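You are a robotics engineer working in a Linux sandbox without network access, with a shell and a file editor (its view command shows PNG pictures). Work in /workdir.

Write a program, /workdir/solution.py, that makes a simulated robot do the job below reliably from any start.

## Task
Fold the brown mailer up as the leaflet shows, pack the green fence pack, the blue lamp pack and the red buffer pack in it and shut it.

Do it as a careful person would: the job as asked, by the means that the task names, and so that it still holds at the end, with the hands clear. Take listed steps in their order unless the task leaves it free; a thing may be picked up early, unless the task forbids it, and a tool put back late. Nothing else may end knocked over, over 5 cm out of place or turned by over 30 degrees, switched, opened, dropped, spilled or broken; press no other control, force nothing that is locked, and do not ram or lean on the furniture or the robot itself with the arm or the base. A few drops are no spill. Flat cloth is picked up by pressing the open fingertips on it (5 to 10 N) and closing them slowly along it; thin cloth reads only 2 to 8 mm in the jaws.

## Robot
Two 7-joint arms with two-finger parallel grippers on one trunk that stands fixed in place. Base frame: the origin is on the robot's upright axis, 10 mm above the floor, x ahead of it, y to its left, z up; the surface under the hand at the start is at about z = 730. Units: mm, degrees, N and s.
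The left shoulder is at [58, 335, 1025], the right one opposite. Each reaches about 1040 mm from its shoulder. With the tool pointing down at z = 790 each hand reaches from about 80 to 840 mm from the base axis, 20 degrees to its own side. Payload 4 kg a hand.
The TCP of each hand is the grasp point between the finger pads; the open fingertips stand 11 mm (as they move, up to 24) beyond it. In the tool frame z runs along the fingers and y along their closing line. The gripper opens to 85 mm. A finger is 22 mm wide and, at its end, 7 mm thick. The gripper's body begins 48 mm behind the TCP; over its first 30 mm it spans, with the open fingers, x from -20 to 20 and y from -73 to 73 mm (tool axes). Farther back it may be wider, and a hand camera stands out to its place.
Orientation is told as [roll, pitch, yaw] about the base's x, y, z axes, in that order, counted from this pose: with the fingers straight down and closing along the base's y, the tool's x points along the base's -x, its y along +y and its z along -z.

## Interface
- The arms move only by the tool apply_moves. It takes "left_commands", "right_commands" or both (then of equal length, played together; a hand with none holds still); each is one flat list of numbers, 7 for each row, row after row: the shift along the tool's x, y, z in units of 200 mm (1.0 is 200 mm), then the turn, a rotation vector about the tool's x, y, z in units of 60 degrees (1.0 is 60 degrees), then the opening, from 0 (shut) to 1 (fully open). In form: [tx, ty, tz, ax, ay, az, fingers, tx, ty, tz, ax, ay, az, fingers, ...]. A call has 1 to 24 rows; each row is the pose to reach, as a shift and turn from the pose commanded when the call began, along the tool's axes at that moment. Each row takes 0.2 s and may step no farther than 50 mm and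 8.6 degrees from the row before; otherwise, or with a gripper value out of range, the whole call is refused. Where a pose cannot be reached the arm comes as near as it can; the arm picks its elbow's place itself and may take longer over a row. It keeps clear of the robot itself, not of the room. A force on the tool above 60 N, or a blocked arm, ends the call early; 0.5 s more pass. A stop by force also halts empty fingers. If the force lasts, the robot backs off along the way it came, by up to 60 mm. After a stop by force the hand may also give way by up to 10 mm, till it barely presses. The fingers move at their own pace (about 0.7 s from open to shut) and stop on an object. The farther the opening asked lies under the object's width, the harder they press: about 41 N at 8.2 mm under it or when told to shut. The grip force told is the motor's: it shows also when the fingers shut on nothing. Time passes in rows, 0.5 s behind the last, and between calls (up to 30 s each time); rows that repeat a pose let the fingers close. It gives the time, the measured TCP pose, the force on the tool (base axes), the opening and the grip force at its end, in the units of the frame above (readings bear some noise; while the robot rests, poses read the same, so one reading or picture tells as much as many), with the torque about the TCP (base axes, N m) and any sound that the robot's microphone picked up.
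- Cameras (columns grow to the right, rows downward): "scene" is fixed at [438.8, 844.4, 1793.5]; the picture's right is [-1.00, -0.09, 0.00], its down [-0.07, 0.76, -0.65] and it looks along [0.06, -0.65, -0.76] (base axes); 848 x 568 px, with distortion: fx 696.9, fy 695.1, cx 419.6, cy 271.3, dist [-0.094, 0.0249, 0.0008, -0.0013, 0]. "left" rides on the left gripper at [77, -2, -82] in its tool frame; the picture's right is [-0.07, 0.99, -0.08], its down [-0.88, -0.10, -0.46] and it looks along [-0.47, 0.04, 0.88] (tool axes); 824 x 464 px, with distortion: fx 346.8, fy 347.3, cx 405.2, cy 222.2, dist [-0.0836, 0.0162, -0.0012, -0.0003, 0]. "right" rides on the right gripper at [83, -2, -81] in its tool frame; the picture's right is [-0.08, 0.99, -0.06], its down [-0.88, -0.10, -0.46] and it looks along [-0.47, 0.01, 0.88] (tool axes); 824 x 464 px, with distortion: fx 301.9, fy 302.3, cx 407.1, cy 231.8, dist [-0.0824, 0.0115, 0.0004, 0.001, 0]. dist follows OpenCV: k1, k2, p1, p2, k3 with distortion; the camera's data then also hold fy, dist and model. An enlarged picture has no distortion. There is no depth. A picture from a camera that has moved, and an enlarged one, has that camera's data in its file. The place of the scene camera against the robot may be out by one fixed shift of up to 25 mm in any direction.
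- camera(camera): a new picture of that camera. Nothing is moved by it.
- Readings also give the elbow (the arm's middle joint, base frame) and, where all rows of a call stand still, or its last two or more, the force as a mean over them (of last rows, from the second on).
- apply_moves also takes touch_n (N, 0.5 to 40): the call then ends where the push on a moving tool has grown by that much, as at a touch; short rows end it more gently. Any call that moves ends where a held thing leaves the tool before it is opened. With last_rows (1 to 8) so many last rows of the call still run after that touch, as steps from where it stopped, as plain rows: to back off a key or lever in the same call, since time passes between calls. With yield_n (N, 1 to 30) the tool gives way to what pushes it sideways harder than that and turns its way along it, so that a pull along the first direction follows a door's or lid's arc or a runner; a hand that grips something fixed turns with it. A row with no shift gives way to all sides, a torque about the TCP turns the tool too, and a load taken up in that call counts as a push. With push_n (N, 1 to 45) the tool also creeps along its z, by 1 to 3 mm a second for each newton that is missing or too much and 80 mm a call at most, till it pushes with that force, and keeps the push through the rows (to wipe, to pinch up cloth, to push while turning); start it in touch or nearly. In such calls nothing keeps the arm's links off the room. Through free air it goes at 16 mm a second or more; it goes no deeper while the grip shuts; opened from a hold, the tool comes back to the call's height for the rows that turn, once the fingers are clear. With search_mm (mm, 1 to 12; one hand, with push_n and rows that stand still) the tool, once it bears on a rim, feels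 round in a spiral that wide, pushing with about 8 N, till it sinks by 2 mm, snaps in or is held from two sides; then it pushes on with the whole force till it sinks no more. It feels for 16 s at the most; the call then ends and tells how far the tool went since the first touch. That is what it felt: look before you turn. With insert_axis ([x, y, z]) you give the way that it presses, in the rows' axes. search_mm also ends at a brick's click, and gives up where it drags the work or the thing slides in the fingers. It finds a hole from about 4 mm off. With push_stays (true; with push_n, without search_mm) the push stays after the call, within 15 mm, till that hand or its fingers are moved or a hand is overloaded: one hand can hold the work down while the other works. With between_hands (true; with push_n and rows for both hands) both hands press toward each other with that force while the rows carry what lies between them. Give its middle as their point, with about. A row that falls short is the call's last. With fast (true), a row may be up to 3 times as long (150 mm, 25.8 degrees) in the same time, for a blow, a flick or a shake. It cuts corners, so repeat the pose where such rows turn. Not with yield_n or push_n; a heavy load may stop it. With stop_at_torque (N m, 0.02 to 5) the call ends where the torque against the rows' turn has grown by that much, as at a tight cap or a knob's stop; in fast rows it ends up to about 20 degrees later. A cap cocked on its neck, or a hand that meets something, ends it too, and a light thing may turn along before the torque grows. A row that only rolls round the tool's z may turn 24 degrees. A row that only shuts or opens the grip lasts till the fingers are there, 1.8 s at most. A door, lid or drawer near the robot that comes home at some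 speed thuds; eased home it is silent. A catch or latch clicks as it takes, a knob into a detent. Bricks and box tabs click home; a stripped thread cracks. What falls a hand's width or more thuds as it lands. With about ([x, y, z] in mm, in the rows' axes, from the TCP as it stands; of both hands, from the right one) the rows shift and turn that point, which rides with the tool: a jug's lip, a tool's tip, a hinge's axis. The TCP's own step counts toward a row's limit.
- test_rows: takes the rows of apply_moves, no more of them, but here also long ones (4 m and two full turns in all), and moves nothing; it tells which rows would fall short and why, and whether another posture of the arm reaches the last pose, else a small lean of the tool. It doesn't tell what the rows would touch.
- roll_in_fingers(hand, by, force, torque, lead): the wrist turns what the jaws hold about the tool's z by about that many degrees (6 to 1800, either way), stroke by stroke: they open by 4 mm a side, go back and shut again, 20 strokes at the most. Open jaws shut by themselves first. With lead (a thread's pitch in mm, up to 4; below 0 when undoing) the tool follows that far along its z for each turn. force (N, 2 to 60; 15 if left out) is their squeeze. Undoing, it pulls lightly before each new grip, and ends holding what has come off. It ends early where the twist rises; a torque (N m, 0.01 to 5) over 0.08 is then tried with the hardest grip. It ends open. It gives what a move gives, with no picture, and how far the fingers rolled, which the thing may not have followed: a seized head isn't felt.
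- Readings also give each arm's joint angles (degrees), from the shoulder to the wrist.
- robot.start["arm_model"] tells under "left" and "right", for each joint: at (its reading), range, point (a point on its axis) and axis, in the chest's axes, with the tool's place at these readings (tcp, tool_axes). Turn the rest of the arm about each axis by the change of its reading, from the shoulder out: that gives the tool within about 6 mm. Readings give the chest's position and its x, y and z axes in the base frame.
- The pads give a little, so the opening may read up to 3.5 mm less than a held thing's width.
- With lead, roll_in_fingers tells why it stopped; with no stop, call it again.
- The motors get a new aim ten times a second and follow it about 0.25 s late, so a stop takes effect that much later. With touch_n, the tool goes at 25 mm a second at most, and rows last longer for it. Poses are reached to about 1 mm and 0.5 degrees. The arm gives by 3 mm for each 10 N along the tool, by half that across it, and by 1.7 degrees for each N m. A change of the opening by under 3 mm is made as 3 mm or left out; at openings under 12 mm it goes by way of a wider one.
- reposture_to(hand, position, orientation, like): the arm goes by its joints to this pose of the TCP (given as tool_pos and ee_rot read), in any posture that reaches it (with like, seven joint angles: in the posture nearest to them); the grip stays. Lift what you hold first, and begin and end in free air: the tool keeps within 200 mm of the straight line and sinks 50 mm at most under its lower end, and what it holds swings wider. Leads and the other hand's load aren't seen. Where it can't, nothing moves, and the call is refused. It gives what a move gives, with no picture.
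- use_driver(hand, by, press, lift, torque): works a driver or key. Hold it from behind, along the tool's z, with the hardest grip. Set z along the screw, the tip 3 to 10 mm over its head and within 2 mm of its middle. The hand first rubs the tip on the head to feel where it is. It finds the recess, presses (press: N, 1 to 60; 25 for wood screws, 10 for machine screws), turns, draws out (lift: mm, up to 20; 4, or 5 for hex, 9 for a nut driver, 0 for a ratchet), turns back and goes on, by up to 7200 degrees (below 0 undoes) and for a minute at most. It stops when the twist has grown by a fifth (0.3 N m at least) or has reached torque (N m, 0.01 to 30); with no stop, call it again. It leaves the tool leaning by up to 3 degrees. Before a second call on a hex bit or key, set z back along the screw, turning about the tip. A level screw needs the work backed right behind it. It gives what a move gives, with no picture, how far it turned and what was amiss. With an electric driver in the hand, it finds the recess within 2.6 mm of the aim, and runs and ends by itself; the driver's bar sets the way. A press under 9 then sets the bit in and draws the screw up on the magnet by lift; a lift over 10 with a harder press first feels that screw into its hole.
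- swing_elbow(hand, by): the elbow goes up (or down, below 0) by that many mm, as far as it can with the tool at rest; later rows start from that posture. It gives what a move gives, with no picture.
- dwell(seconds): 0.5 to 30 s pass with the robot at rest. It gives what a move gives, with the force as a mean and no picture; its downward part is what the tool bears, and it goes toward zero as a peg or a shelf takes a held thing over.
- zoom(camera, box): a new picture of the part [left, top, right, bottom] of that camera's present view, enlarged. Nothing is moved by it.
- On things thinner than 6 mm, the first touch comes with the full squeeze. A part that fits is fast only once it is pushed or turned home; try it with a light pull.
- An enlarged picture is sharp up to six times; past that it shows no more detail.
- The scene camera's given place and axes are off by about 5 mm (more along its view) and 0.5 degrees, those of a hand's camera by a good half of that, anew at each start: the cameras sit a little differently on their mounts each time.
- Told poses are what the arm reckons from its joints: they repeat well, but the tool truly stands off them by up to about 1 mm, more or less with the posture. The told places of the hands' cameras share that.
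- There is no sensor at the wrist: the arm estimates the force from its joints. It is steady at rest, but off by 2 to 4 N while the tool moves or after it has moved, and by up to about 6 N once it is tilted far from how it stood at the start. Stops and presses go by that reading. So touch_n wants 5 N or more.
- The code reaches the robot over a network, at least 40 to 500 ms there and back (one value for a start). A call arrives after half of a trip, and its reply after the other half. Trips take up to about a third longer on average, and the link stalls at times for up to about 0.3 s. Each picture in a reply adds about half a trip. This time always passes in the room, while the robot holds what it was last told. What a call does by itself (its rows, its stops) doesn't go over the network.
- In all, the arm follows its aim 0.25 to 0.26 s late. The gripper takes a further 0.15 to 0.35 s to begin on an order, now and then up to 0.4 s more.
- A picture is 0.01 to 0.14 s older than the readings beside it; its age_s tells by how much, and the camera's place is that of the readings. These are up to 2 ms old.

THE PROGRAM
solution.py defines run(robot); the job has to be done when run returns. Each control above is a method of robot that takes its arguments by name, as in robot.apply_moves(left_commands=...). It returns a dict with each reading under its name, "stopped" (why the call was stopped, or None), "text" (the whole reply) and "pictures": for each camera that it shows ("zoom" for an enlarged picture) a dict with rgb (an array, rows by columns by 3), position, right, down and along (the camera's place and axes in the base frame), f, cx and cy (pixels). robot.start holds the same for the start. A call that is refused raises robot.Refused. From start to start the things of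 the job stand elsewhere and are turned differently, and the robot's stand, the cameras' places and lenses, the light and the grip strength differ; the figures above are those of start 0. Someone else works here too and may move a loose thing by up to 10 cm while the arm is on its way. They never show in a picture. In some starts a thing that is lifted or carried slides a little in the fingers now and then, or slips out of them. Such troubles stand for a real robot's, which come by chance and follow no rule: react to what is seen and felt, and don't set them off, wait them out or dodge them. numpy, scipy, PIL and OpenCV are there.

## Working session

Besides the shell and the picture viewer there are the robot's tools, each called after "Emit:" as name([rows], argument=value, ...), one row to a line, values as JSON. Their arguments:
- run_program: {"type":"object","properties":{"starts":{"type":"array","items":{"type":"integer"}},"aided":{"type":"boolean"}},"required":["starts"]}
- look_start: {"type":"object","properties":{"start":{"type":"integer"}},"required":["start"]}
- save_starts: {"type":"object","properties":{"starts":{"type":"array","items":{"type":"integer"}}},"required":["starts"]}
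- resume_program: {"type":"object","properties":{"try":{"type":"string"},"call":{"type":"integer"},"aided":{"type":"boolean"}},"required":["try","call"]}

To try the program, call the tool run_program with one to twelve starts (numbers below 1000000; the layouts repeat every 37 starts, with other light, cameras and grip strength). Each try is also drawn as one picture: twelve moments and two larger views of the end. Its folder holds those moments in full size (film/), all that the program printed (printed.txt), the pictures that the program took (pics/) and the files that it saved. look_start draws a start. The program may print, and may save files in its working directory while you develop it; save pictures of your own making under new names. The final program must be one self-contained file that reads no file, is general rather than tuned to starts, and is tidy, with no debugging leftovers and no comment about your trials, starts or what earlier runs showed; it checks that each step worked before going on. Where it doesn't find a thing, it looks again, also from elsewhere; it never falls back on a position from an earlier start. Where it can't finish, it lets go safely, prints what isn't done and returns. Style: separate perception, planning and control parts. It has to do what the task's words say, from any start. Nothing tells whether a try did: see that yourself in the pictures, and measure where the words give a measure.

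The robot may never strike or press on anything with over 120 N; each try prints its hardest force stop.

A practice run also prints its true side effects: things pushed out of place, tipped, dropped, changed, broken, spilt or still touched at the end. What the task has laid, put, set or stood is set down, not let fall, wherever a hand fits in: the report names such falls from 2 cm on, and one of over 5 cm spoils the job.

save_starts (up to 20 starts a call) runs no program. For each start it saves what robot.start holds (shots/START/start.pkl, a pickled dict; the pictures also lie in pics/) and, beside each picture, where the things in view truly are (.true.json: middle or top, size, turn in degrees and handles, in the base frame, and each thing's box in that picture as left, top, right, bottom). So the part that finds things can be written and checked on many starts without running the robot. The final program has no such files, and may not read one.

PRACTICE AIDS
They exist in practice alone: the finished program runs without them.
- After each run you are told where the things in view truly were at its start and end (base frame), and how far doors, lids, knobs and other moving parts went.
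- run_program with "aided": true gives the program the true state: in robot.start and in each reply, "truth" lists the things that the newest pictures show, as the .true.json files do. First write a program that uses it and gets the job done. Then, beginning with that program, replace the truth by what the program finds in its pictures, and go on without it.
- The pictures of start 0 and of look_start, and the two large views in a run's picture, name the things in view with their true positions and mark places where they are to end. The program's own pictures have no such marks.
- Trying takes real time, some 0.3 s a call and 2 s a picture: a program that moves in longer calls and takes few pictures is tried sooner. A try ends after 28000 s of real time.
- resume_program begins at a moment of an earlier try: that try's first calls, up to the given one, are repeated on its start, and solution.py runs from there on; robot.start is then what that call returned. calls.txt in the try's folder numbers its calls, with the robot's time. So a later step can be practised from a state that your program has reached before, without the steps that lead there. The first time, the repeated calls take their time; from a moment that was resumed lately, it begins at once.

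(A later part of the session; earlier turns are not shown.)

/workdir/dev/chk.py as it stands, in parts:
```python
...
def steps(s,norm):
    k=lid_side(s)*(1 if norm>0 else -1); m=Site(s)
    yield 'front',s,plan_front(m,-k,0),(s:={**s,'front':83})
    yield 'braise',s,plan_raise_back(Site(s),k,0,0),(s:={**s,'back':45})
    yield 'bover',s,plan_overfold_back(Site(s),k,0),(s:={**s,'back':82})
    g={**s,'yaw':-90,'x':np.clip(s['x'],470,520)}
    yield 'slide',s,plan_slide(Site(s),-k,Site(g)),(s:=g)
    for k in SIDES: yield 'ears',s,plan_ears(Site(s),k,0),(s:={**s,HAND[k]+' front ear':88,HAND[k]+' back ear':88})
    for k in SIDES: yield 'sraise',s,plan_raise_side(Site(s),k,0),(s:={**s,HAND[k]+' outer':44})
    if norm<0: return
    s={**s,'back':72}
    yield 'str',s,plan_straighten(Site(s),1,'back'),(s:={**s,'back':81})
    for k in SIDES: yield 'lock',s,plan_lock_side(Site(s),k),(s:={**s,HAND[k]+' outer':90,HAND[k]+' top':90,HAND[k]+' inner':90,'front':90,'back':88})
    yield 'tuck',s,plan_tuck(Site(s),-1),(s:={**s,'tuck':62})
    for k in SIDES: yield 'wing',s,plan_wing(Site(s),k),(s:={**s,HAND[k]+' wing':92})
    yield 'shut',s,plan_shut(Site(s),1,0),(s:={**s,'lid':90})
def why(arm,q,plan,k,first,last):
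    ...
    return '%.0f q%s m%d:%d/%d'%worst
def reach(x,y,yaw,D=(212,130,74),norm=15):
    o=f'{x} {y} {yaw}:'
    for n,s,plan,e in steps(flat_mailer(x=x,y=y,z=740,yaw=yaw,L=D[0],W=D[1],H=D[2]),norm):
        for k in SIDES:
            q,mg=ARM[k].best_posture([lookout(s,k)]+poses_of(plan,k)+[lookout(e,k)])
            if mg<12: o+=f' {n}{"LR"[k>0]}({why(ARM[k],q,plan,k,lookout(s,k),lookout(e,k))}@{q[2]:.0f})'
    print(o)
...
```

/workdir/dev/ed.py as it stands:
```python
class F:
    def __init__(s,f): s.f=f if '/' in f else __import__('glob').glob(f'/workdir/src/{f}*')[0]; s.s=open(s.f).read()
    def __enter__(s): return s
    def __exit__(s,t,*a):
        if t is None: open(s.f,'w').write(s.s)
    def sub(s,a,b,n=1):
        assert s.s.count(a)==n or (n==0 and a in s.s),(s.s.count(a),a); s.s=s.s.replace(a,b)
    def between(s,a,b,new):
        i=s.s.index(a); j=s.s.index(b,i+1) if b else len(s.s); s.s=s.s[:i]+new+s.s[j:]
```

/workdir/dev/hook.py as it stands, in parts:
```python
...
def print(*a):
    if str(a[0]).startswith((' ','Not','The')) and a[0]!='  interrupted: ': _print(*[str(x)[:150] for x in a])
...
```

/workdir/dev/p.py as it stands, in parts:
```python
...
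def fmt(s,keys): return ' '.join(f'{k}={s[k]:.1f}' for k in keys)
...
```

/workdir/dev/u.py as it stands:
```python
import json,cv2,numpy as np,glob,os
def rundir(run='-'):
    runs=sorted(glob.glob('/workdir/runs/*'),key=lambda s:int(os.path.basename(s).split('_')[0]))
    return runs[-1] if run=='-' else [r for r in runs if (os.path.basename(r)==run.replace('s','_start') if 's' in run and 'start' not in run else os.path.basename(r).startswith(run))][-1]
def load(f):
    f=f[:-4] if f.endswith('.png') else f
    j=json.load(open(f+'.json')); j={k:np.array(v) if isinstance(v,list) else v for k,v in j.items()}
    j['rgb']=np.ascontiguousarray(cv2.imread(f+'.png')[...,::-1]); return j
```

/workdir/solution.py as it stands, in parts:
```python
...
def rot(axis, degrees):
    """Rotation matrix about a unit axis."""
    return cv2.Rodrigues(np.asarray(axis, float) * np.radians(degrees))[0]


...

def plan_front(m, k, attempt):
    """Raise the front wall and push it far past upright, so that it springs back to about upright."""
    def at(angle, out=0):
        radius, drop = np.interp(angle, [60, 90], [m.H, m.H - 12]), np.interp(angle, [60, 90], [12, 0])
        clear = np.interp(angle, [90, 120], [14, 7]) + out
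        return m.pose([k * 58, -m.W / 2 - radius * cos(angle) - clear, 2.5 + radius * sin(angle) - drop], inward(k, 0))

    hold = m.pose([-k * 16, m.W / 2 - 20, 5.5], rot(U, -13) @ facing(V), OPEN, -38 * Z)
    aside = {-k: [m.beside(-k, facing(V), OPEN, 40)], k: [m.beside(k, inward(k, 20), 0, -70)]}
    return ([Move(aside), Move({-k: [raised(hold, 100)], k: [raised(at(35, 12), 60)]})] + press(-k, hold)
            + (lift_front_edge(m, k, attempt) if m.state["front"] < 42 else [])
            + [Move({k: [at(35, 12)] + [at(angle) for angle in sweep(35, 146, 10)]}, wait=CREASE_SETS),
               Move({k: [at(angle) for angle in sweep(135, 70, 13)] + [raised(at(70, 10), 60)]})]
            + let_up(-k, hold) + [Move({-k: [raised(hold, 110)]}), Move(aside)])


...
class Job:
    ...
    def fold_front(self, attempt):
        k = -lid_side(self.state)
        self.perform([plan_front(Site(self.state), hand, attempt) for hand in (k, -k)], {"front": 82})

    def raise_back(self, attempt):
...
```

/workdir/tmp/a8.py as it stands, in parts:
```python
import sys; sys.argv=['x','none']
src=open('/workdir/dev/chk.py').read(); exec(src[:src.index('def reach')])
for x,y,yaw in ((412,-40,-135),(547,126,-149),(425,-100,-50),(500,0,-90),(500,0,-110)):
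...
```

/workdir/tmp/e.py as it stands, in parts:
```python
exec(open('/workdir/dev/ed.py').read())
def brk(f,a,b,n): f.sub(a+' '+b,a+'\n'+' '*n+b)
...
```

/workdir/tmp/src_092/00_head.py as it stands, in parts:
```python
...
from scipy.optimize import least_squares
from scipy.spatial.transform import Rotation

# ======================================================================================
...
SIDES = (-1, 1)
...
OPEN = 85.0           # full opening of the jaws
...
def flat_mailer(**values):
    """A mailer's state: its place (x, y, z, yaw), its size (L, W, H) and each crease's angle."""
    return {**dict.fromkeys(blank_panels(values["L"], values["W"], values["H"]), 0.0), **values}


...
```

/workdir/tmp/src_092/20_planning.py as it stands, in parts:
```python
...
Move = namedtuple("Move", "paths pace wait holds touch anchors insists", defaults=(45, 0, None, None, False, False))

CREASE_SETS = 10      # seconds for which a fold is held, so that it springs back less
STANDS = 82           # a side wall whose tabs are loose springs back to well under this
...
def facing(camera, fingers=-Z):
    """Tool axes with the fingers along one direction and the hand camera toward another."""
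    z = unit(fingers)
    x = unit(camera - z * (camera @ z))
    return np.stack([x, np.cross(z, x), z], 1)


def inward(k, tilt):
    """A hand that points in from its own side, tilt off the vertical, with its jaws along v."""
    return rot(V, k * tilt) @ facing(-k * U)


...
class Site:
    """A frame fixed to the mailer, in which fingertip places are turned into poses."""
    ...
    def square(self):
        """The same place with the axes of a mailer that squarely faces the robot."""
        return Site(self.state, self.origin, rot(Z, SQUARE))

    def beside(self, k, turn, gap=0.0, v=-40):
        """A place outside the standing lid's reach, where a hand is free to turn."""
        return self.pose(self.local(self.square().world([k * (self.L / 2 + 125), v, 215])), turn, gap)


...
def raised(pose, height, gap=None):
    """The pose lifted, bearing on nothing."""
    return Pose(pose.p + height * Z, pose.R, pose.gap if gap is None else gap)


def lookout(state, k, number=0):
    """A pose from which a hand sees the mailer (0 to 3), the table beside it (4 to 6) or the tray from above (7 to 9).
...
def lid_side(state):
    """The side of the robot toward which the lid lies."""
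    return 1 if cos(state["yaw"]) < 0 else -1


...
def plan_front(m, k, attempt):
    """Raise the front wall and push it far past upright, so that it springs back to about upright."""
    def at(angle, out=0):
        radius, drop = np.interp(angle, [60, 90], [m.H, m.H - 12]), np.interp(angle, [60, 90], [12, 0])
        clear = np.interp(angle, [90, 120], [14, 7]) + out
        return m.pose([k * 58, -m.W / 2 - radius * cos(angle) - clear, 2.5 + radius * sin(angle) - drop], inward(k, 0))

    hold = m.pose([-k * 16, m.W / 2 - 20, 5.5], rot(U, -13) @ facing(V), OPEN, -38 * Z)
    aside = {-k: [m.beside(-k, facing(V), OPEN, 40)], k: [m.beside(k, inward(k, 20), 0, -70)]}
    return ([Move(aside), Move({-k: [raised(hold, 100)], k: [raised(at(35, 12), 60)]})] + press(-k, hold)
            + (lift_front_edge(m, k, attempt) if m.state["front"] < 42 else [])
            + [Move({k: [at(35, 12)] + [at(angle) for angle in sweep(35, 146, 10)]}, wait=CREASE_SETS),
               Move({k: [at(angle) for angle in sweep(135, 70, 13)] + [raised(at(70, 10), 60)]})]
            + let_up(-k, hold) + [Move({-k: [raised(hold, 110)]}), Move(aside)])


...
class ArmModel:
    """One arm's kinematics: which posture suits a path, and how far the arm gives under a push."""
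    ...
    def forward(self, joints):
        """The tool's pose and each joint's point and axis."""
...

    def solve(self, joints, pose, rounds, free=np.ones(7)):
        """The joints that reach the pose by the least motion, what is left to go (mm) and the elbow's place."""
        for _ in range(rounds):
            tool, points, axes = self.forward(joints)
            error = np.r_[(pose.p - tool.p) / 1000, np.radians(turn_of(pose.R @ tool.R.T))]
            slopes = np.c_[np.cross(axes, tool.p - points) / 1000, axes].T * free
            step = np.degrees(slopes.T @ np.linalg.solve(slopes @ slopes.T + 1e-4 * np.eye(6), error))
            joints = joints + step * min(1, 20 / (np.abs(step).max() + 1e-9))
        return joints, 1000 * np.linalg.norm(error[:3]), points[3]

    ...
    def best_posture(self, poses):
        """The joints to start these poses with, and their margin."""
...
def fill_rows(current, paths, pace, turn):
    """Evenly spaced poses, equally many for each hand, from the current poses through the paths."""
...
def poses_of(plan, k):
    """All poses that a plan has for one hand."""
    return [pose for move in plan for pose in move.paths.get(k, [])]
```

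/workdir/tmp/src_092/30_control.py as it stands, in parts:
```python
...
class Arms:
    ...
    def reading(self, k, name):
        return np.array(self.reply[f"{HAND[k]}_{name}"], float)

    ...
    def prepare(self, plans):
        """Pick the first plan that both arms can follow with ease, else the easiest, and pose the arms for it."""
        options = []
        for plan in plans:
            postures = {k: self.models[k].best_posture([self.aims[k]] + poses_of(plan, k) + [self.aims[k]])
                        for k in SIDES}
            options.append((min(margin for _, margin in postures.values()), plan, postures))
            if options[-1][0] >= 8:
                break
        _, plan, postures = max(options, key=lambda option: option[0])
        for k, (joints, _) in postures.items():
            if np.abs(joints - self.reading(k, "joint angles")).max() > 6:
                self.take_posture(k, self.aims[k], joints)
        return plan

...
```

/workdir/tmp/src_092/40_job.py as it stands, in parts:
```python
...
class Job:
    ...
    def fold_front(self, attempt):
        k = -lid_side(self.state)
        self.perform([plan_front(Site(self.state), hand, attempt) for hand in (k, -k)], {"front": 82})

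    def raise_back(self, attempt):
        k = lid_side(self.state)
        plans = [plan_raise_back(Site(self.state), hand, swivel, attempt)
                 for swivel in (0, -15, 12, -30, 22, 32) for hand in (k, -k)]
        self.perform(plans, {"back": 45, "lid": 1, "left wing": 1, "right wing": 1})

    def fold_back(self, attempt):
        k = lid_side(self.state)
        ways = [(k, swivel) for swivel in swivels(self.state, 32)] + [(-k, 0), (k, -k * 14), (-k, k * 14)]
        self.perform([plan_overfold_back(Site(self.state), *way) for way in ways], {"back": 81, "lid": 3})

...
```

```bash
cd /workdir && cat > tmp/arm.py <<'E'
exec(open('/workdir/dev/p.py').read())
def place(n):
    for f in glob.glob(f'/workdir/shots/{n}/pics/*.true.json'):
        T=json.load(open(f)); T=T if isinstance(T,list) else T.get('things',T)
        for e in T:
            if e['name']=='brown mailer': return flat_mailer(x=e['centre'][0],y=e['centre'][1],z=e['centre'][2]-1.5,yaw=e['yaw'],L=e['size'][0],W=e['size'][1],H=70)
def chain(A,q):
    tool,pts,_=A.forward(q); P=np.r_[pts[1:],[tool.p-150*tool.R[:,2]]]
    return np.concatenate([np.linspace(a,b,12) for a,b in zip(P,P[1:])])
def gaps(M,plan,cur,q):
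    q=dict(q); o=[]
    for mv in plan:
        rows=fill_rows(cur,mv.paths,45,8); d=[]
        for j in range(len(next(iter(rows.values())))):
            for k in rows: q[k]=M[k].solve(q[k],rows[k][j],3)[0]
            a,b=chain(M[-1],q[-1]),chain(M[1],q[1]); D=np.linalg.norm(a[:,None]-b,axis=2); i=np.unravel_index(D.argmin(),D.shape); d.append((round(D.min()),round(float(i[0]/12),1),round(float(i[1]/12),1)))
        cur={**cur,**{k:rows[k][-1] for k in rows}}; o.append(d)
    return o
if __name__=='__main__':
  for n in (33,70,107):
    s=place(n); st=pickle.load(open(f'/workdir/shots/{n}/start.pkl','rb')); M={k:ArmModel(st,k) for k in SIDES}; print(n,fmt(s,['x','y','yaw','L','W']))
    for att in range(4 if n==33 else 1):
      for h in (-lid_side(s),lid_side(s)):
        plan=plan_front(Site(s),h,att); cur={k:lookout(s,k) for k in SIDES}; P={k:M[k].best_posture([cur[k]]+poses_of(plan,k)+[cur[k]]) for k in SIDES}
        g=gaps(M,plan,cur,{k:P[k][0] for k in SIDES})
        print(att,h,[(round(P[k][0][2]),round(P[k][1],1)) for k in SIDES],min(min(x) for x in g), [x[0] for x in g[1]])
  print(M[1].points, M[1].tool.p)
E
python3 tmp/arm.py
```

```text
33 x=580.0 y=186.0 yaw=-137.0 L=208.0 W=127.0
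0 -1 [(-50, np.float64(17.1)), (-10, np.float64(-99.5))] (131, 4.9, 4.8) [447, 393, 339, 287, 237]
0 1 [(-50, np.float64(23.5)), (-90, np.float64(-15.4))] (6, 2.2, 3.9) [449, 382, 319, 251, 184, 125, 81, 74]
1 -1 [(-50, np.float64(17.1)), (-10, np.float64(-99.5))] (131, 4.9, 4.8) [447, 393, 339, 287, 237]
1 1 [(-50, np.float64(23.5)), (-90, np.float64(-9.4))] (6, 2.2, 3.9) [449, 382, 319, 251, 184, 125, 81, 74]
2 -1 [(-50, np.float64(17.1)), (-10, np.float64(-99.5))] (131, 4.9, 4.8) [447, 393, 339, 287, 237]
2 1 [(-50, np.float64(23.5)), (-70, np.float64(-178.6))] (6, 2.2, 3.9) [449, 382, 319, 251, 184, 125, 81, 74]
3 -1 [(-50, np.float64(17.1)), (-10, np.float64(-99.5))] (131, 4.9, 4.8) [447, 393, 339, 287, 237]
3 1 [(-50, np.float64(23.5)), (-90, np.float64(-11.1))] (6, 2.2, 3.9) [449, 382, 319, 251, 184, 125, 81, 74]
70 x=580.0 y=186.0 yaw=-137.0 L=208.0 W=127.0
0 -1 [(-50, np.float64(17.1)), (-70, np.float64(-1.5))] (131, 4.9, 4.8) [447, 393, 339, 287, 237]
0 1 [(-50, np.float64(23.5)), (-90, np.float64(-15.3))] (5, 2.2, 3.9) [449, 382, 319, 251, 185, 125, 82, 74]
107 x=580.0 y=186.0 yaw=-137.0 L=208.0 W=127.0
0 -1 [(-50, np.float64(17.1)), (-10, np.float64(-69.9))] (131, 4.9, 4.8) [447, 393, 339, 287, 237]
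0 1 [(-50, np.float64(23.5)), (-90, np.float64(-15.3))] (5, 2.2, 3.9) [449, 382, 319, 251, 185, 125, 82, 74]
[[  60.  -330.   896.5]
 [  63.3 -334.3 1024.9]
 [ 116.4 -301.7 1226. ]
 [ 161.1 -259.5 1427.2]
 [ 301.  -112.5 1379.5]
 [ 374.3  -39.9 1355.1]
 [ 374.2  -39.8 1187.6]] [ 374.2  -39.8 1045.6]
```

```bash
cd /workdir && cat > tmp/arm2.py <<'E'
__name__='x'; exec(open('/workdir/tmp/arm.py').read())
_c=open('/workdir/dev/chk.py').read(); exec(_c[_c.index('def why'):_c.index('def reach')])
def pick(M,s,plans):
    cur={k:lookout(s,k) for k in SIDES}; opts=[]
    for i,plan in enumerate(plans):
        P={k:M[k].best_posture([cur[k]]+poses_of(plan,k)+[cur[k]]) for k in SIDES}; opts.append((min(m for _,m in P.values()),i,plan,P))
        if opts[-1][0]>=8: break
    mg,i,plan,P=max(opts,key=lambda o:o[0]); g=min(min(x) for x in gaps(M,plan,cur,{k:P[k][0] for k in SIDES}))
    k=min(P,key=lambda k:P[k][1])
    return f' #{i} m{mg:.0f} d{g[0]}'+(f'@{g[1]},{g[2]}' if g[0]<125 else '')+(f' {"LR"[k>0]}({why(M[k],P[k][0],plan,k,cur[k],cur[k])})' if mg<8 else '')
def first(n,s=None):
    s=s or place(n); st=pickle.load(open(f'/workdir/shots/{n}/start.pkl','rb')); M={k:ArmModel(st,k) for k in SIDES}; k=lid_side(s)
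    class J(Job):
        def __init__(j): j.state=s; j.o=''
        def perform(j,plans,*outs): j.o+=' |'+pick(M,j.state,plans); j.state={**j.state,**outs[0]}
    j=J(); j.fold_front(0); j.raise_back(0); j.fold_back(0)
    return f"{n} {s['x']:.0f},{s['y']:.0f},{s['yaw']:.0f}"+j.o
if len(sys.argv)>1:
  for n in (range(37) if sys.argv[1]=='all' else map(int,sys.argv[1:])): print(first(n),flush=True)
E
python3 tmp/arm2.py all
```

```text
0 479,-8,-121 | #0 m22 d135 | #2 m14 d287 | #1 m15 d376
1 547,126,-149 | #0 m16 d134 | #6 m2 d278 R(2 qz m4:4/5) | #4 m8 d357
2 591,-9,-62 | #0 m24 d136 | #0 m18 d291 | #0 m21 d381
3 484,88,-114 | #0 m20 d127 | #2 m15 d285 | #1 m14 d374
4 386,-65,-79 | #0 m7 d138 R(7 q4 m11:0/14) | #0 m12 d284 | #0 m16 d367
5 404,-86,-95 | #0 m12 d135 | #0 m12 d286 | #0 m22 d366
6 467,24,-61 | #0 m22 d139 | #0 m13 d293 | #0 m15 d382
7 537,90,-95 | #0 m11 d131 | #0 m16 d285 | #0 m22 d365
8 447,47,-96 | #0 m18 d129 | #0 m19 d285 | #0 m22 d367
9 433,-39,-85 | #0 m16 d138 | #0 m19 d287 | #0 m22 d366
10 469,-114,-95 | #0 m17 d129 | #0 m14 d285 | #0 m24 d366
11 568,118,-67 | #0 m22 d126 | #0 m19 d285 | #0 m23 d374
12 528,-101,-81 | #0 m12 d135 | #0 m20 d291 | #0 m25 d374
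13 536,-72,-105 | #0 m23 d129 | #0 m19 d276 | #0 m24 d362
14 518,-63,-53 | #0 m22 d128 | #6 m14 d276 | #0 m14 d367
15 508,-9,-111 | #0 m23 d129 | #0 m20 d289 | #0 m20 d378
16 549,49,-76 | #0 m21 d134 | #0 m18 d285 | #0 m24 d370
17 382,-165,-80 | #1 m-2 d127 L(-2 qe m7:0/4) | #1 m-1 d250 L(-1 qe m2:0/1) | #1 m12 d364
18 437,-91,-95 | #0 m17 d137 | #0 m16 d285 | #0 m24 d365
19 515,-13,-103 | #0 m22 d137 | #0 m21 d285 | #0 m23 d369
20 443,125,-44 | #0 m21 d134 | #6 m17 d281 | #2 m9 d369
21 561,95,-87 | #0 m24 d123@2.7,3.9 | #4 m13 d282 | #0 m24 d360
22 480,113,-56 | #0 m21 d130 | #0 m13 d276 | #0 m14 d366
23 553,-36,-78 | #0 m23 d136 | #0 m20 d285 | #0 m24 d369
24 514,87,-101 | #0 m17 d132 | #0 m22 d282 | #0 m21 d366
25 558,144,-122 | #0 m9 d135 | #6 m19 d286 | #2 m18 d377
26 605,-34,-91 | #0 m11 d119@4.3,2.8 | #4 m10 d276 | #3 m24 d354
27 530,-172,-117 | #0 m19 d129 | #0 m11 d287 | #0 m24 d377
28 567,44,-94 | #0 m9 d137 | #0 m9 d289 | #0 m23 d368
29 467,8,-53 | #0 m20 d130 | #6 m18 d280 | #2 m15 d370
30 512,-108,-106 | #0 m23 d131 | #0 m19 d285 | #0 m25 d372
31 569,-61,-60 | #0 m24 d128 | #2 m13 d285 | #1 m16 d375
32 557,-56,-105 | #0 m21 d127 | #0 m18 d289 | #0 m24 d376
33 580,186,-137 | #1 m-15 d6@2.2,3.9 R(-15 qe m10:0/1) | #2 m6 d282 R(6 qz m4:4/5) | #4 m10 d368
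34 461,-128,-95 | #0 m15 d131 | #0 m12 d291 | #0 m24 d372
35 540,5,-103 | #0 m23 d130 | #0 m20 d285 | #0 m22 d370
36 556,-78,-76 | #0 m16 d131 | #0 m20 d287 | #0 m22 d373
```

```bash
cd /workdir && cat > tmp/arm3.py <<'E'
import sys; sys.argv=sys.argv[:1]; exec(open('/workdir/tmp/arm2.py').read())
s=place(33); st=pickle.load(open('/workdir/shots/33/start.pkl','rb')); M={k:ArmModel(st,k) for k in SIDES}
print(M[1].limits.T)
for n in (33,17):
  s=place(n)
  for h in (-lid_side(s),):
    plan=plan_front(Site(s),h,0)
    for k in SIDES:
      c=lookout(s,k)
      print(n,h,k,[why(M[k],M[k].solve(np.array([0.6*sw,50,sw,85,0,70,86.]),c,20,free=np.arange(7)!=2)[0],plan,k,c,c) for sw in (-10,-30,-50,-70,-90)])
rng=np.random.default_rng(1)
for i in range(40):
    s=flat_mailer(x=rng.choice([385,420,500,570,605]),y=rng.choice([-180,-120,120,185]),z=740,yaw=rng.choice([-148,-135,-115,-95,-85,-65,-45]),L=212,W=129,H=73)
    o=first(0,s)
    if '(' in o or '@' in o: print(o[2:],flush=True)
E
python3 tmp/arm3.py
```

```text
[[-175. -126. -175.    2. -175. -117. -175.]
 [ 175.  126.  175.  145.  175.  117.  175.]]
33 -1 -1 ['12 q6 m17:3/5', '16 q6 m17:2/5', '17 q6 m17:2/5', '15 q6 m0:2/5', '10 q6 m0:3/5']
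33 -1 1 ['-100 q4 m17:6/10', '-100 q4 m17:6/10', '-100 q4 m17:6/10', '-100 q4 m17:6/10', '-101 q4 m17:6/10']
17 1 -1 ['-26 qm m17:4/8', '-24 qm m17:4/8', '-19 qm m17:4/8', '-17 qm m17:4/8', '6 qe m13:0/2']
17 1 1 ['-4 q4 m7:0/4', '-4 q4 m7:0/4', '-4 q4 m7:0/4', '-4 q4 m7:0/4', '-4 q4 m11:0/14']
605,-180,-135 | #0 m1 d131 L(1 qe m11:13/14) | #0 m6 d287 L(6 qe m16:0/1) | #0 m18 d374
605,185,-135 | #1 m-98 d4@2.4,3.8 R(-98 q4 m17:0/4) | #6 m7 d286 R(7 qz m13:10/11) | #3 m10 d373
420,185,-115 | #0 m2 d131 L(2 q4 m7:0/4) | #0 m1 d287 L(1 qm m3:0/2) | #3 m10 d376
420,185,-135 | #0 m6 d131 R(6 qm m17:4/10) | #6 m-1 d286 R(-1 qz m4:4/5) | #4 m3 d373 R(3 qe m2:29/30)
385,-180,-45 | #0 m-13 d131 L(-13 qm m17:5/10) | #2 m-13 d287 R(-13 qm m3:0/2) | #4 m2 d373 L(2 q4 m2:8/30)
570,185,-95 | #1 m8 d89@2.5,3.9 R(8 qe m7:0/4) | #0 m11 d287 | #3 m-12 d368 R(-12 qm m3:4/16)
605,-120,-95 | #0 m23 d116@4.2,2.7 | #8 m13 d287 | #3 m24 d368
570,-180,-115 | #0 m15 d131 | #0 m7 d287 L(7 qe m15:0/2) | #0 m24 d376
385,-120,-45 | #0 m-13 d131 L(-13 qm m17:4/10) | #6 m-6 d286 L(-6 q4 m13:10/11) | #4 m3 d373 L(3 q4 m2:8/30)
605,-180,-95 | #0 m11 d106@4.1,2.6 | #10 m-43 d287 R(-43 qm m13:8/11) | #3 m21 d368
420,-180,-65 | #0 m2 d131 R(2 q4 m7:0/4) | #0 m2 d287 R(2 qm m3:0/2) | #3 m10 d376
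500,-180,-45 | #0 m8 d131 | #2 m6 d287 L(6 q4 m13:10/11) | #4 m8 d373
570,185,-148 | #0 m8 d131 R(8 qe m13:0/2) | #6 m5 d286 R(5 qz m4:4/5) | #6 m13 d356
570,-120,-95 | #0 m23 d122@4.1,2.7 | #4 m13 d287 | #0 m23 d368
605,-120,-65 | #1 m9 d20@3.9,2.2 | #0 m17 d287 | #0 m22 d376
385,-120,-45 | #0 m-13 d131 L(-13 qm m17:4/10) | #6 m-6 d286 L(-6 q4 m13:10/11) | #4 m3 d373 L(3 q4 m2:8/30)
385,-120,-85 | #1 m5 d131 L(5 qe m7:0/4) | #1 m4 d287 L(4 qe m2:0/1) | #0 m15 d367
500,185,-115 | #0 m5 d131 R(5 qe m13:0/2) | #4 m11 d287 | #2 m12 d376
500,-180,-65 | #0 m5 d131 L(5 qe m13:0/2) | #4 m11 d287 | #0 m9 d376
500,185,-95 | #1 m5 d113@2.6,3.9 R(5 qe m7:0/4) | #0 m19 d287 | #0 m16 d368
420,-180,-95 | #0 m5 d131 L(5 qe m7:0/4) | #0 m4 d287 L(4 qe m15:0/2) | #0 m24 d368
570,185,-65 | #0 m14 d131 | #0 m6 d287 R(6 qe m15:0/2) | #0 m25 d376
420,-120,-65 | #0 m6 d131 R(6 q4 m7:0/4) | #6 m14 d286 | #2 m11 d376
385,-180,-95 | #0 m2 d131 L(2 qe m7:0/4) | #0 m2 d274 L(2 qe m2:0/1) | #0 m20 d368
605,-180,-85 | #1 m9 d83@4.1,2.6 | #4 m14 d287 | #0 m-296 d367 L(-296 qm m2:25/30)
420,-180,-95 | #0 m5 d131 L(5 qe m7:0/4) | #0 m4 d287 L(4 qe m15:0/2) | #0 m24 d368
385,-180,-65 | #0 m-4 d131 R(-4 q4 m7:0/4) | #9 m-22 d226 L(-22 qm m0:4/9) | #0 m10 d376
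570,185,-65 | #0 m14 d131 | #0 m6 d287 R(6 qe m15:0/2) | #0 m25 d376
605,-120,-95 | #0 m23 d116@4.2,2.7 | #8 m13 d287 | #3 m24 d368
```

```bash
cd /workdir && python3 - <<'E'
exec(open('/workdir/dev/ed.py').read())
with F('20') as f:
    f.sub('''    aside = {-k: [m.beside(-k, facing(V), OPEN, 40)], k: [m.beside(k, inward(k, 20), 0, -70)]}
''','''    aside = {-k: [m.square().beside(-k, inward(-k, 10), OPEN, 40)], k: [m.beside(k, inward(k, 20), 0, -70)]}
''')
E
cat > tmp/arm4.py <<'E'
import sys; A=sys.argv[1:]; sys.argv=sys.argv[:1]; exec(open('/workdir/tmp/arm2.py').read())
def bad(o): return '@' in o or any(int(x)<4 for x in re.findall(r' m(-?\d+) d',o))
if A[0]=='L':
  for n in range(37):
    o=first(n)
    if bad(o) or n==33 or '| #1' in o[:22]: print(o,flush=True)
else:
  rng=np.random.default_rng(2); c=0
  while c<110:
    x,y,yaw=rng.uniform([380,-190,-150],[610,190,-40])
    if np.hypot(x,y)>612: continue
    c+=1; o=first(0,flat_mailer(x=x,y=y,z=740,yaw=yaw,L=rng.uniform(196,228),W=rng.uniform(121,136),H=rng.uniform(66,81)))
    if bad(o): print(o[2:],flush=True)
E
python3 tmp/arm4.py R > tmp/R.txt & python3 tmp/arm4.py L; wait; echo; cat tmp/R.txt
```

```text
1 547,126,-149 | #0 m22 d134 | #6 m2 d278 R(2 qz m4:4/5) | #4 m8 d357
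17 382,-165,-80 | #1 m-2 d127 L(-2 qe m7:0/4) | #1 m-1 d250 L(-1 qe m2:0/1) | #1 m12 d364
21 561,95,-87 | #0 m24 d121@2.6,3.9 | #4 m13 d282 | #0 m24 d360
26 605,-34,-91 | #0 m11 d120@4.3,2.8 | #4 m10 d276 | #3 m24 d354
33 580,186,-137 | #0 m-14 d131 R(-14 qm m16:0/10) | #2 m6 d282 R(6 qz m4:4/5) | #4 m10 d368

403,-175,-73 | #0 m-3 d132 R(-3 q4 m7:0/4) | #5 m-3 d241 L(-3 qe m2:0/1) | #2 m12 d379
420,-121,-84 | #1 m7 d122@4.9,4.8 L(7 qe m7:0/4) | #0 m13 d285 | #0 m16 d368
383,-77,-149 | #0 m23 d130 | #6 m-14 d283 R(-14 q4 m13:10/11) | #4 m-5 d363 R(-5 q4 m3:9/18)
509,103,-143 | #0 m24 d128 | #6 m0 d284 R(0 qz m5:0/1) | #4 m13 d366
463,75,-140 | #0 m21 d130 | #6 m-0 d287 R(-0 q4 m13:10/11) | #4 m10 d372
425,-165,-59 | #0 m5 d122@4.8,4.9 R(5 q4 m7:0/4) | #6 m8 d295 | #3 m10 d386
551,-174,-73 | #1 m3 d66@3.9,2.5 L(3 qe m7:0/4) | #0 m19 d290 | #0 m16 d377
422,90,-130 | #0 m11 d123@4.9,4.8 | #6 m5 d285 R(5 qz m13:10/11) | #4 m17 d374
452,85,-138 | #0 m20 d130 | #6 m-1 d280 R(-1 qz m13:10/11) | #4 m9 d367
557,62,-57 | #0 m25 d124@4.8,4.9 | #0 m13 d293 | #0 m21 d383
410,41,-134 | #0 m14 d128 | #6 m-1 d284 R(-1 q4 m13:10/11) | #4 m12 d372
539,-12,-116 | #0 m21 d124@4.9,4.8 | #0 m18 d297 | #0 m18 d386
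439,-128,-51 | #0 m11 d124@4.8,4.9 | #6 m6 d285 L(6 qz m13:10/11) | #4 m14 d374
383,155,-124 | #0 m-0 d134 L(-0 q4 m7:0/4) | #9 m-30 d225 R(-30 qm m18:1/4) | #4 m10 d368
538,-150,-91 | #0 m15 d112@3.9,2.6 | #1 m9 d291 | #0 m20 d368
392,-65,-68 | #0 m7 d124@4.8,4.9 R(7 q4 m7:0/4) | #2 m10 d282 | #2 m19 d370
424,125,-109 | #0 m6 d123@4.9,4.8 L(6 q4 m7:0/4) | #2 m14 d285 | #2 m18 d373
474,-144,-100 | #0 m16 d124@4.9,4.8 | #0 m11 d296 | #0 m24 d381
459,78,-145 | #0 m23 d138 | #6 m-5 d283 R(-5 q4 m13:10/11) | #4 m1 d366 R(1 q4 m2:8/30)
523,161,-93 | #1 m10 d107@2.6,3.9 | #0 m16 d280 | #0 m18 d359
579,-179,-100 | #0 m15 d120@3.9,2.6 | #4 m4 d289 L(4 qe m15:0/2) | #0 m22 d372
380,167,-131 | #0 m1 d134 L(1 q4 m7:0/4) | #2 m-37 d287 L(-37 qm m3:0/2) | #4 m5 d374 R(5 qe m2:29/30)
429,-92,-66 | #0 m9 d122@4.8,4.9 | #2 m11 d291 | #0 m16 d380
539,-153,-47 | #0 m17 d131 | #6 m3 d294 L(3 qz m13:10/11) | #0 m11 d382
429,-148,-49 | #0 m10 d125 | #6 m0 d291 L(0 qz m13:10/11) | #4 m10 d381
422,-112,-48 | #0 m10 d135 | #6 m1 d286 L(1 qz m13:10/11) | #4 m14 d375
493,67,-91 | #0 m19 d123@4.9,4.8 | #0 m16 d291 | #0 m20 d369
522,-124,-113 | #0 m20 d124@4.9,4.8 | #0 m18 d295 | #0 m23 d384
```

```bash
cd /workdir && grep -c "m.square().beside" src/20_planning.py && python3 - <<'E'
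exec(open('/workdir/dev/ed.py').read())
with F('00') as f:
    f.sub("from scipy.spatial.transform import Rotation\n","from scipy.spatial.distance import cdist\nfrom scipy.spatial.transform import Rotation\n")
with F('20') as f:
    f.sub('''    def solve(self, joints, pose, rounds''','''    def links(self, joints):
        """Points along the arm, from the shoulder to the hand's flange."""
        points = self.forward(joints)[1]
        return np.linspace(points[1:-1], points[2:], 12).reshape(-1, 3)

    def solve(self, joints, pose, rounds''')
    f.sub('''    return [pose for move in plan for pose in move.paths.get(k, [])]
''','''    return [pose for move in plan for pose in move.paths.get(k, [])]


def rate(models, current, plan):
    """The margin with which both arms can follow a plan and keep clear of each other, and their joints to start it."""
    postures = {k: models[k].best_posture([current[k], *poses_of(plan, k), current[k]]) for k in SIDES}
    first, least = {k: postures[k][0] for k in SIDES}, min(postures[k][1] for k in SIDES)
    joints, current = dict(first), dict(current)
    for move in plan:
        for k, rows in fill_rows(current, move.paths, 60, 15).items():
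            for pose in rows:
                joints[k], current[k] = models[k].solve(joints[k], pose, 3)[0], pose
        apart = cdist(*(models[k].links(joints[k]) for k in SIDES)).min()
        least = min(least, (apart - ARM_WIDTH) / 2)
    return least, first
''')
    f.sub('''CREASE_SETS = 10 ''','''ARM_WIDTH = 100       # the middle lines of the two arms must stay farther apart than this
CREASE_SETS = 10 ''')
with F('30') as f:
    f.between('''            postures = {k: self.models[k].best_posture(''','''            if np.abs(joints - self.reading(k, "joint angles")).max() > 6''','''            options.append((*rate(self.models, self.aims, plan), plan))
            if options[-1][0] >= 8:
                break
        _, postures, plan = max(options, key=lambda option: option[0])
        for k, joints in postures.items():
''')
with F('/workdir/tmp/arm2.py') as f:
    f.sub("opts.append((min(m for _,m in P.values()),i,plan,P))","opts.append((rate(M,cur,plan)[0],i,plan,P))")
with F('/workdir/tmp/arm4.py') as f:
    f.sub("return '@' in o or any(int(x)<4 for x in re.findall(r' m(-?\\d+) d',o))","return any(int(x)<0 or int(d)<118 for x,d in re.findall(r' m(-?\\d+) d(\\d+)',o))")
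E
python3 tmp/arm4.py R > tmp/R.txt & python3 tmp/arm4.py L; wait; echo; cat tmp/R.txt
```

```text
1
17 382,-165,-80 | #1 m-2 d127 L(-2 qe m7:0/4) | #1 m-1 d250 L(-1 qe m2:0/1) | #1 m12 d364
33 580,186,-137 | #0 m-14 d131 R(-14 qm m16:0/10) | #2 m6 d282 R(6 qz m4:4/5) | #4 m10 d368

403,-175,-73 | #0 m-3 d132 R(-3 q4 m7:0/4) | #5 m-3 d241 L(-3 qe m2:0/1) | #2 m12 d379
383,-77,-149 | #0 m15 d130 | #6 m-14 d283 R(-14 q4 m13:10/11) | #4 m-5 d363 R(-5 q4 m3:9/18)
551,-174,-73 | #1 m-17 d66@3.9,2.5 L(3 qe m7:0/4) | #0 m19 d290 | #0 m16 d377
452,85,-138 | #0 m15 d130 | #6 m-1 d280 R(-1 qz m13:10/11) | #4 m9 d367
410,41,-134 | #0 m14 d128 | #6 m-1 d284 R(-1 q4 m13:10/11) | #4 m12 d372
383,155,-124 | #0 m-0 d134 L(-0 q4 m7:0/4) | #9 m-30 d225 R(-30 qm m18:1/4) | #4 m10 d368
538,-150,-91 | #0 m6 d112@3.9,2.6 L(15 qe m7:0/4) | #1 m9 d291 | #0 m20 d368
459,78,-145 | #0 m19 d138 | #6 m-5 d283 R(-5 q4 m13:10/11) | #4 m1 d366 R(1 q4 m2:8/30)
523,161,-93 | #1 m4 d107@2.6,3.9 R(10 qe m7:0/4) | #0 m16 d280 | #0 m18 d359
380,167,-131 | #0 m1 d134 L(1 q4 m7:0/4) | #2 m-37 d287 L(-37 qm m3:0/2) | #4 m5 d374 R(5 qe m2:29/30)
```

```bash
cd /workdir && python3 - <<'E'
exec(open('/workdir/dev/ed.py').read())
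with F('20') as f:
    f.sub('''    aside = {-k: [m.square().beside(''','''    above = m.pose([-k * 16, m.W / 2 - 20, 110], facing(V), OPEN)
    aside = {-k: [m.square().beside(''')
    f.sub("Move({-k: [raised(hold, 100)], k:","Move({-k: [above], k:")
    f.sub("[Move({-k: [raised(hold, 110)]}), Move(aside)]","[Move({-k: [above]}), Move(aside)]")
E
python3 tmp/arm4.py R > tmp/R.txt & python3 tmp/arm4.py L; python3 dev/chk.py c | grep -v "^   [a-eg-z]"; wait; echo; cat tmp/R.txt
```

```text
17 382,-165,-80 | #1 m-2 d127 L(-2 qe m7:0/4) | #1 m-1 d250 L(-1 qe m2:0/1) | #1 m12 d364
33 580,186,-137 | #0 m0 d131 R(0 qe m15:1/2) | #2 m6 d282 R(6 qz m4:4/5) | #4 m10 d368
480 0 -90 (196, 121, 81)
   front hands 7@m11 low 42 
480 0 -149 (228, 136, 81)
   front hands 19@m11 low 42 
480 0 -60 (196, 136, 66)

403,-175,-73 | #0 m-3 d132 R(-3 q4 m7:0/4) | #5 m-3 d241 L(-3 qe m2:0/1) | #2 m12 d379
383,-77,-149 | #0 m15 d130 | #6 m-14 d283 R(-14 q4 m13:10/11) | #4 m-5 d363 R(-5 q4 m3:9/18)
551,-174,-73 | #1 m-18 d65@3.9,2.5 L(3 qe m7:0/4) | #0 m19 d290 | #0 m16 d377
452,85,-138 | #0 m15 d130 | #6 m-1 d280 R(-1 qz m13:10/11) | #4 m9 d367
410,41,-134 | #0 m14 d128 | #6 m-1 d284 R(-1 q4 m13:10/11) | #4 m12 d372
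383,155,-124 | #0 m-0 d134 L(-0 q4 m7:0/4) | #9 m-30 d225 R(-30 qm m18:1/4) | #4 m10 d368
538,-150,-91 | #0 m6 d112@3.9,2.6 L(15 qe m7:0/4) | #1 m9 d291 | #0 m20 d368
459,78,-145 | #0 m19 d138 | #6 m-5 d283 R(-5 q4 m13:10/11) | #4 m1 d366 R(1 q4 m2:8/30)
523,161,-93 | #1 m3 d107@2.6,3.9 R(10 qe m7:0/4) | #0 m16 d280 | #0 m18 d359
380,167,-131 | #0 m1 d134 L(1 q4 m7:0/4) | #2 m-37 d287 L(-37 qm m3:0/2) | #4 m5 d374 R(5 qe m2:29/30)
```

```bash
cd /workdir && cat > tmp/arm5.py <<'E'
import sys; sys.argv=sys.argv[:1]; exec(open('/workdir/tmp/arm2.py').read())
st=pickle.load(open('/workdir/shots/0/start.pkl','rb')); M={k:ArmModel(st,k) for k in SIDES}
for x,y,yaw in ((551,-174,-73),(523,161,-93),(570,185,-105),(570,185,-120)):
    s=flat_mailer(x=x,y=y,z=740,yaw=yaw,L=212,W=129,H=73); h=-lid_side(s)
    plan=plan_front(Site(s),h,0)
    for k in SIDES:
      c=lookout(s,k)
      print(x,y,yaw,'work' if k==h else 'hold',[why(M[k],M[k].solve(np.array([0.6*sw,50,sw,85,0,70,86.]),c,20,free=np.arange(7)!=2)[0],plan,k,c,c) for sw in (-10,-30,-50,-70,-90)])
    cur={k:lookout(s,k) for k in SIDES}; r=rate(M,cur,plan); print(round(r[0]),[min(g) for g in gaps(M,plan,cur,r[1])][1:13:2])
    for sw in (-10,-30,-50,-70,-90):
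        q=dict(r[1]); q[-h]=M[-h].solve(np.array([0.6*sw,50,sw,85,0,70,86.]),cur[-h],20,free=np.arange(7)!=2)[0]; print('  ',sw,min(min(g) for g in gaps(M,plan,cur,q)),end='')
    print()
E
python3 tmp/arm5.py
```

```text
551 -174 -73 hold ['-241 qm m14:0/1', '-242 qm m14:0/1', '-241 qm m14:0/1', '-238 qm m14:0/1', '-232 qm m14:0/1']
551 -174 -73 work ['17 q6 m17:2/3', '24 q6 m17:2/3', '24 q4 m7:0/4', '24 q4 m7:0/4', '23 qz m17:2/3']
-232 [(208, 3.8, 3.9), (248, 4.7, 4.9), (199, 4.9, 4.9), (216, 4.9, 4.9), (170, 4.7, 4.9), (130, 4.8, 4.9)]
   -10 (135, 4.8, 4.9)   -30 (135, 4.8, 4.9)   -50 (134, 4.8, 4.9)   -70 (132, 4.8, 4.9)   -90 (130, 4.8, 4.9)
523 161 -93 work ['18 q4 m11:0/14', '19 q4 m11:0/14', '19 q4 m11:0/14', '19 q4 m11:0/14', '19 q4 m11:0/14']
523 161 -93 hold ['-162 qm m2:1/2', '-162 qm m2:1/2', '-161 qm m2:1/2', '-159 qm m2:1/2', '-157 qm m2:1/2']
-157 [(203, 3.9, 3.5), (233, 4.7, 2.8), (196, 4.2, 2.8), (208, 4.2, 2.8), (164, 4.5, 2.9), (128, 4.9, 4.8)]
   -10 (130, 4.9, 4.8)   -30 (130, 4.9, 4.8)   -50 (129, 4.9, 4.8)   -70 (129, 4.9, 4.8)   -90 (128, 4.9, 4.8)
570 185 -105 work ['15 q6 m17:2/3', '21 q6 m17:2/3', '25 q6 m17:2/3', '25 qm m1:0/4', '22 qz m17:2/3']
570 185 -105 hold ['-477 qm m13:1/2', '-474 qm m13:1/2', '-468 qm m13:1/2', '-459 qm m13:1/2', '-455 qm m13:1/2']
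-455 [(198, 4.1, 3.5), (235, 4.9, 4.7), (189, 4.9, 4.9), (205, 4.9, 4.9), (160, 4.9, 4.7), (128, 4.9, 4.8)]
   -10 (141, 4.9, 4.8)   -30 (139, 4.9, 4.8)   -50 (137, 4.9, 4.8)   -70 (132, 4.9, 4.8)   -90 (128, 4.9, 4.8)
570 185 -120 work ['15 q6 m17:3/4', '21 q6 m17:2/4', '23 q6 m17:2/4', '23 q6 m0:1/4', '18 q6 m0:2/4']
570 185 -120 hold ['-170 qm m14:0/1', '-166 qm m14:0/1', '-162 qm m14:0/1', '-161 qm m14:0/1', '-174 qm m14:0/1']
-161 [(208, 5.9, 5.4), (256, 4.9, 4.7), (208, 4.9, 4.9), (225, 4.9, 4.9), (177, 4.9, 4.7), (134, 4.9, 4.8)]
   -10 (136, 4.9, 4.8)   -30 (136, 4.9, 4.8)   -50 (135, 4.9, 4.8)   -70 (134, 4.9, 4.8)   -90 (132, 4.9, 4.8)
```

```bash
cd /workdir && python3 - <<'E'
exec(open('/workdir/dev/ed.py').read())
with F('20') as f:
    f.sub('''def plan_front(m, k, attempt):
    """Raise the front wall and push it far past upright, so that it springs back to about upright."""
''','''def plan_front(m, k, attempt, nearer=0):
    """Raise the front wall and push it far past upright, so that it springs back to about upright.

    The other hand holds the floor down, so much nearer to its own side as its reach asks for.
    """
''')
    f.sub('''    hold = m.pose([-k * 16, m.W / 2 - 20, 5.5], rot(U, -13) @ facing(V), OPEN, -38 * Z)
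    above = m.pose([-k * 16, m.W / 2 - 20, 110], facing(V), OPEN)
''','''    spot = [-k * (16 + nearer), m.W / 2 - 20]
    hold = m.pose([*spot, 5.5], rot(U, nearer / 4 - 13) @ facing(V), OPEN, -38 * Z)
    above = m.pose([*spot, 110], facing(V), OPEN)
''')
with F('40') as f:
    f.sub('''        self.perform([plan_front(Site(self.state), hand, attempt) for hand in (k, -k)], {"front": 82})
''','''        plans = [plan_front(Site(self.state), hand, attempt, nearer) for nearer in (0, 15, 30) for hand in (k, -k)]
        self.perform(plans, {"front": 82})
''')
E
sed -i 's/plan_front(m,-k,0)/plan_front(m,-k,0,30)/' dev/chk.py; python3 dev/chk.py c | grep -v "^   [a-eg-z]"; sed -i 's/plan_front(m,-k,0,30)/plan_front(m,-k,0)/' dev/chk.py
python3 tmp/arm4.py R > tmp/R.txt & python3 tmp/arm2.py all | cut -d'|' -f1,2 | grep -v "#0 m[1-9][0-9]"; wait; cut -d'|' -f1,2 tmp/R.txt
dev/mk last=1 scene=0; cat >> solution.py <<'E'
_pf=plan_front
def plan_front(m,k,a,n=0): return _pf(m,k,a,n if m.state['y']>170 else 30)
E
```

```text
480 0 -90 (196, 121, 81)
   front hands 2@m11 low 44 
480 0 -149 (228, 136, 81)
   front hands 8@m11 low 44 
480 0 -60 (196, 136, 66)
   front hands 17@m11 low 44 
4 386,-65,-79 | #0 m7 d138 R(7 q4 m11:0/14) 
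17 382,-165,-80 | #1 m-2 d127 L(-2 qe m7:0/4) 
26 605,-34,-91 | #0 m9 d119@4.3,2.8 
33 580,186,-137 | #4 m8 d134 
403,-175,-73 | #0 m-3 d132 R(-3 q4 m7:0/4) 
383,-77,-149 | #0 m15 d130 
452,85,-138 | #0 m15 d130 
410,41,-134 | #0 m14 d128 
383,155,-124 | #0 m-0 d134 L(-0 q4 m7:0/4) 
538,-150,-91 | #2 m8 d117@3.9,2.7 
459,78,-145 | #0 m19 d138 
380,167,-131 | #0 m1 d134 L(1 q4 m7:0/4) 
```

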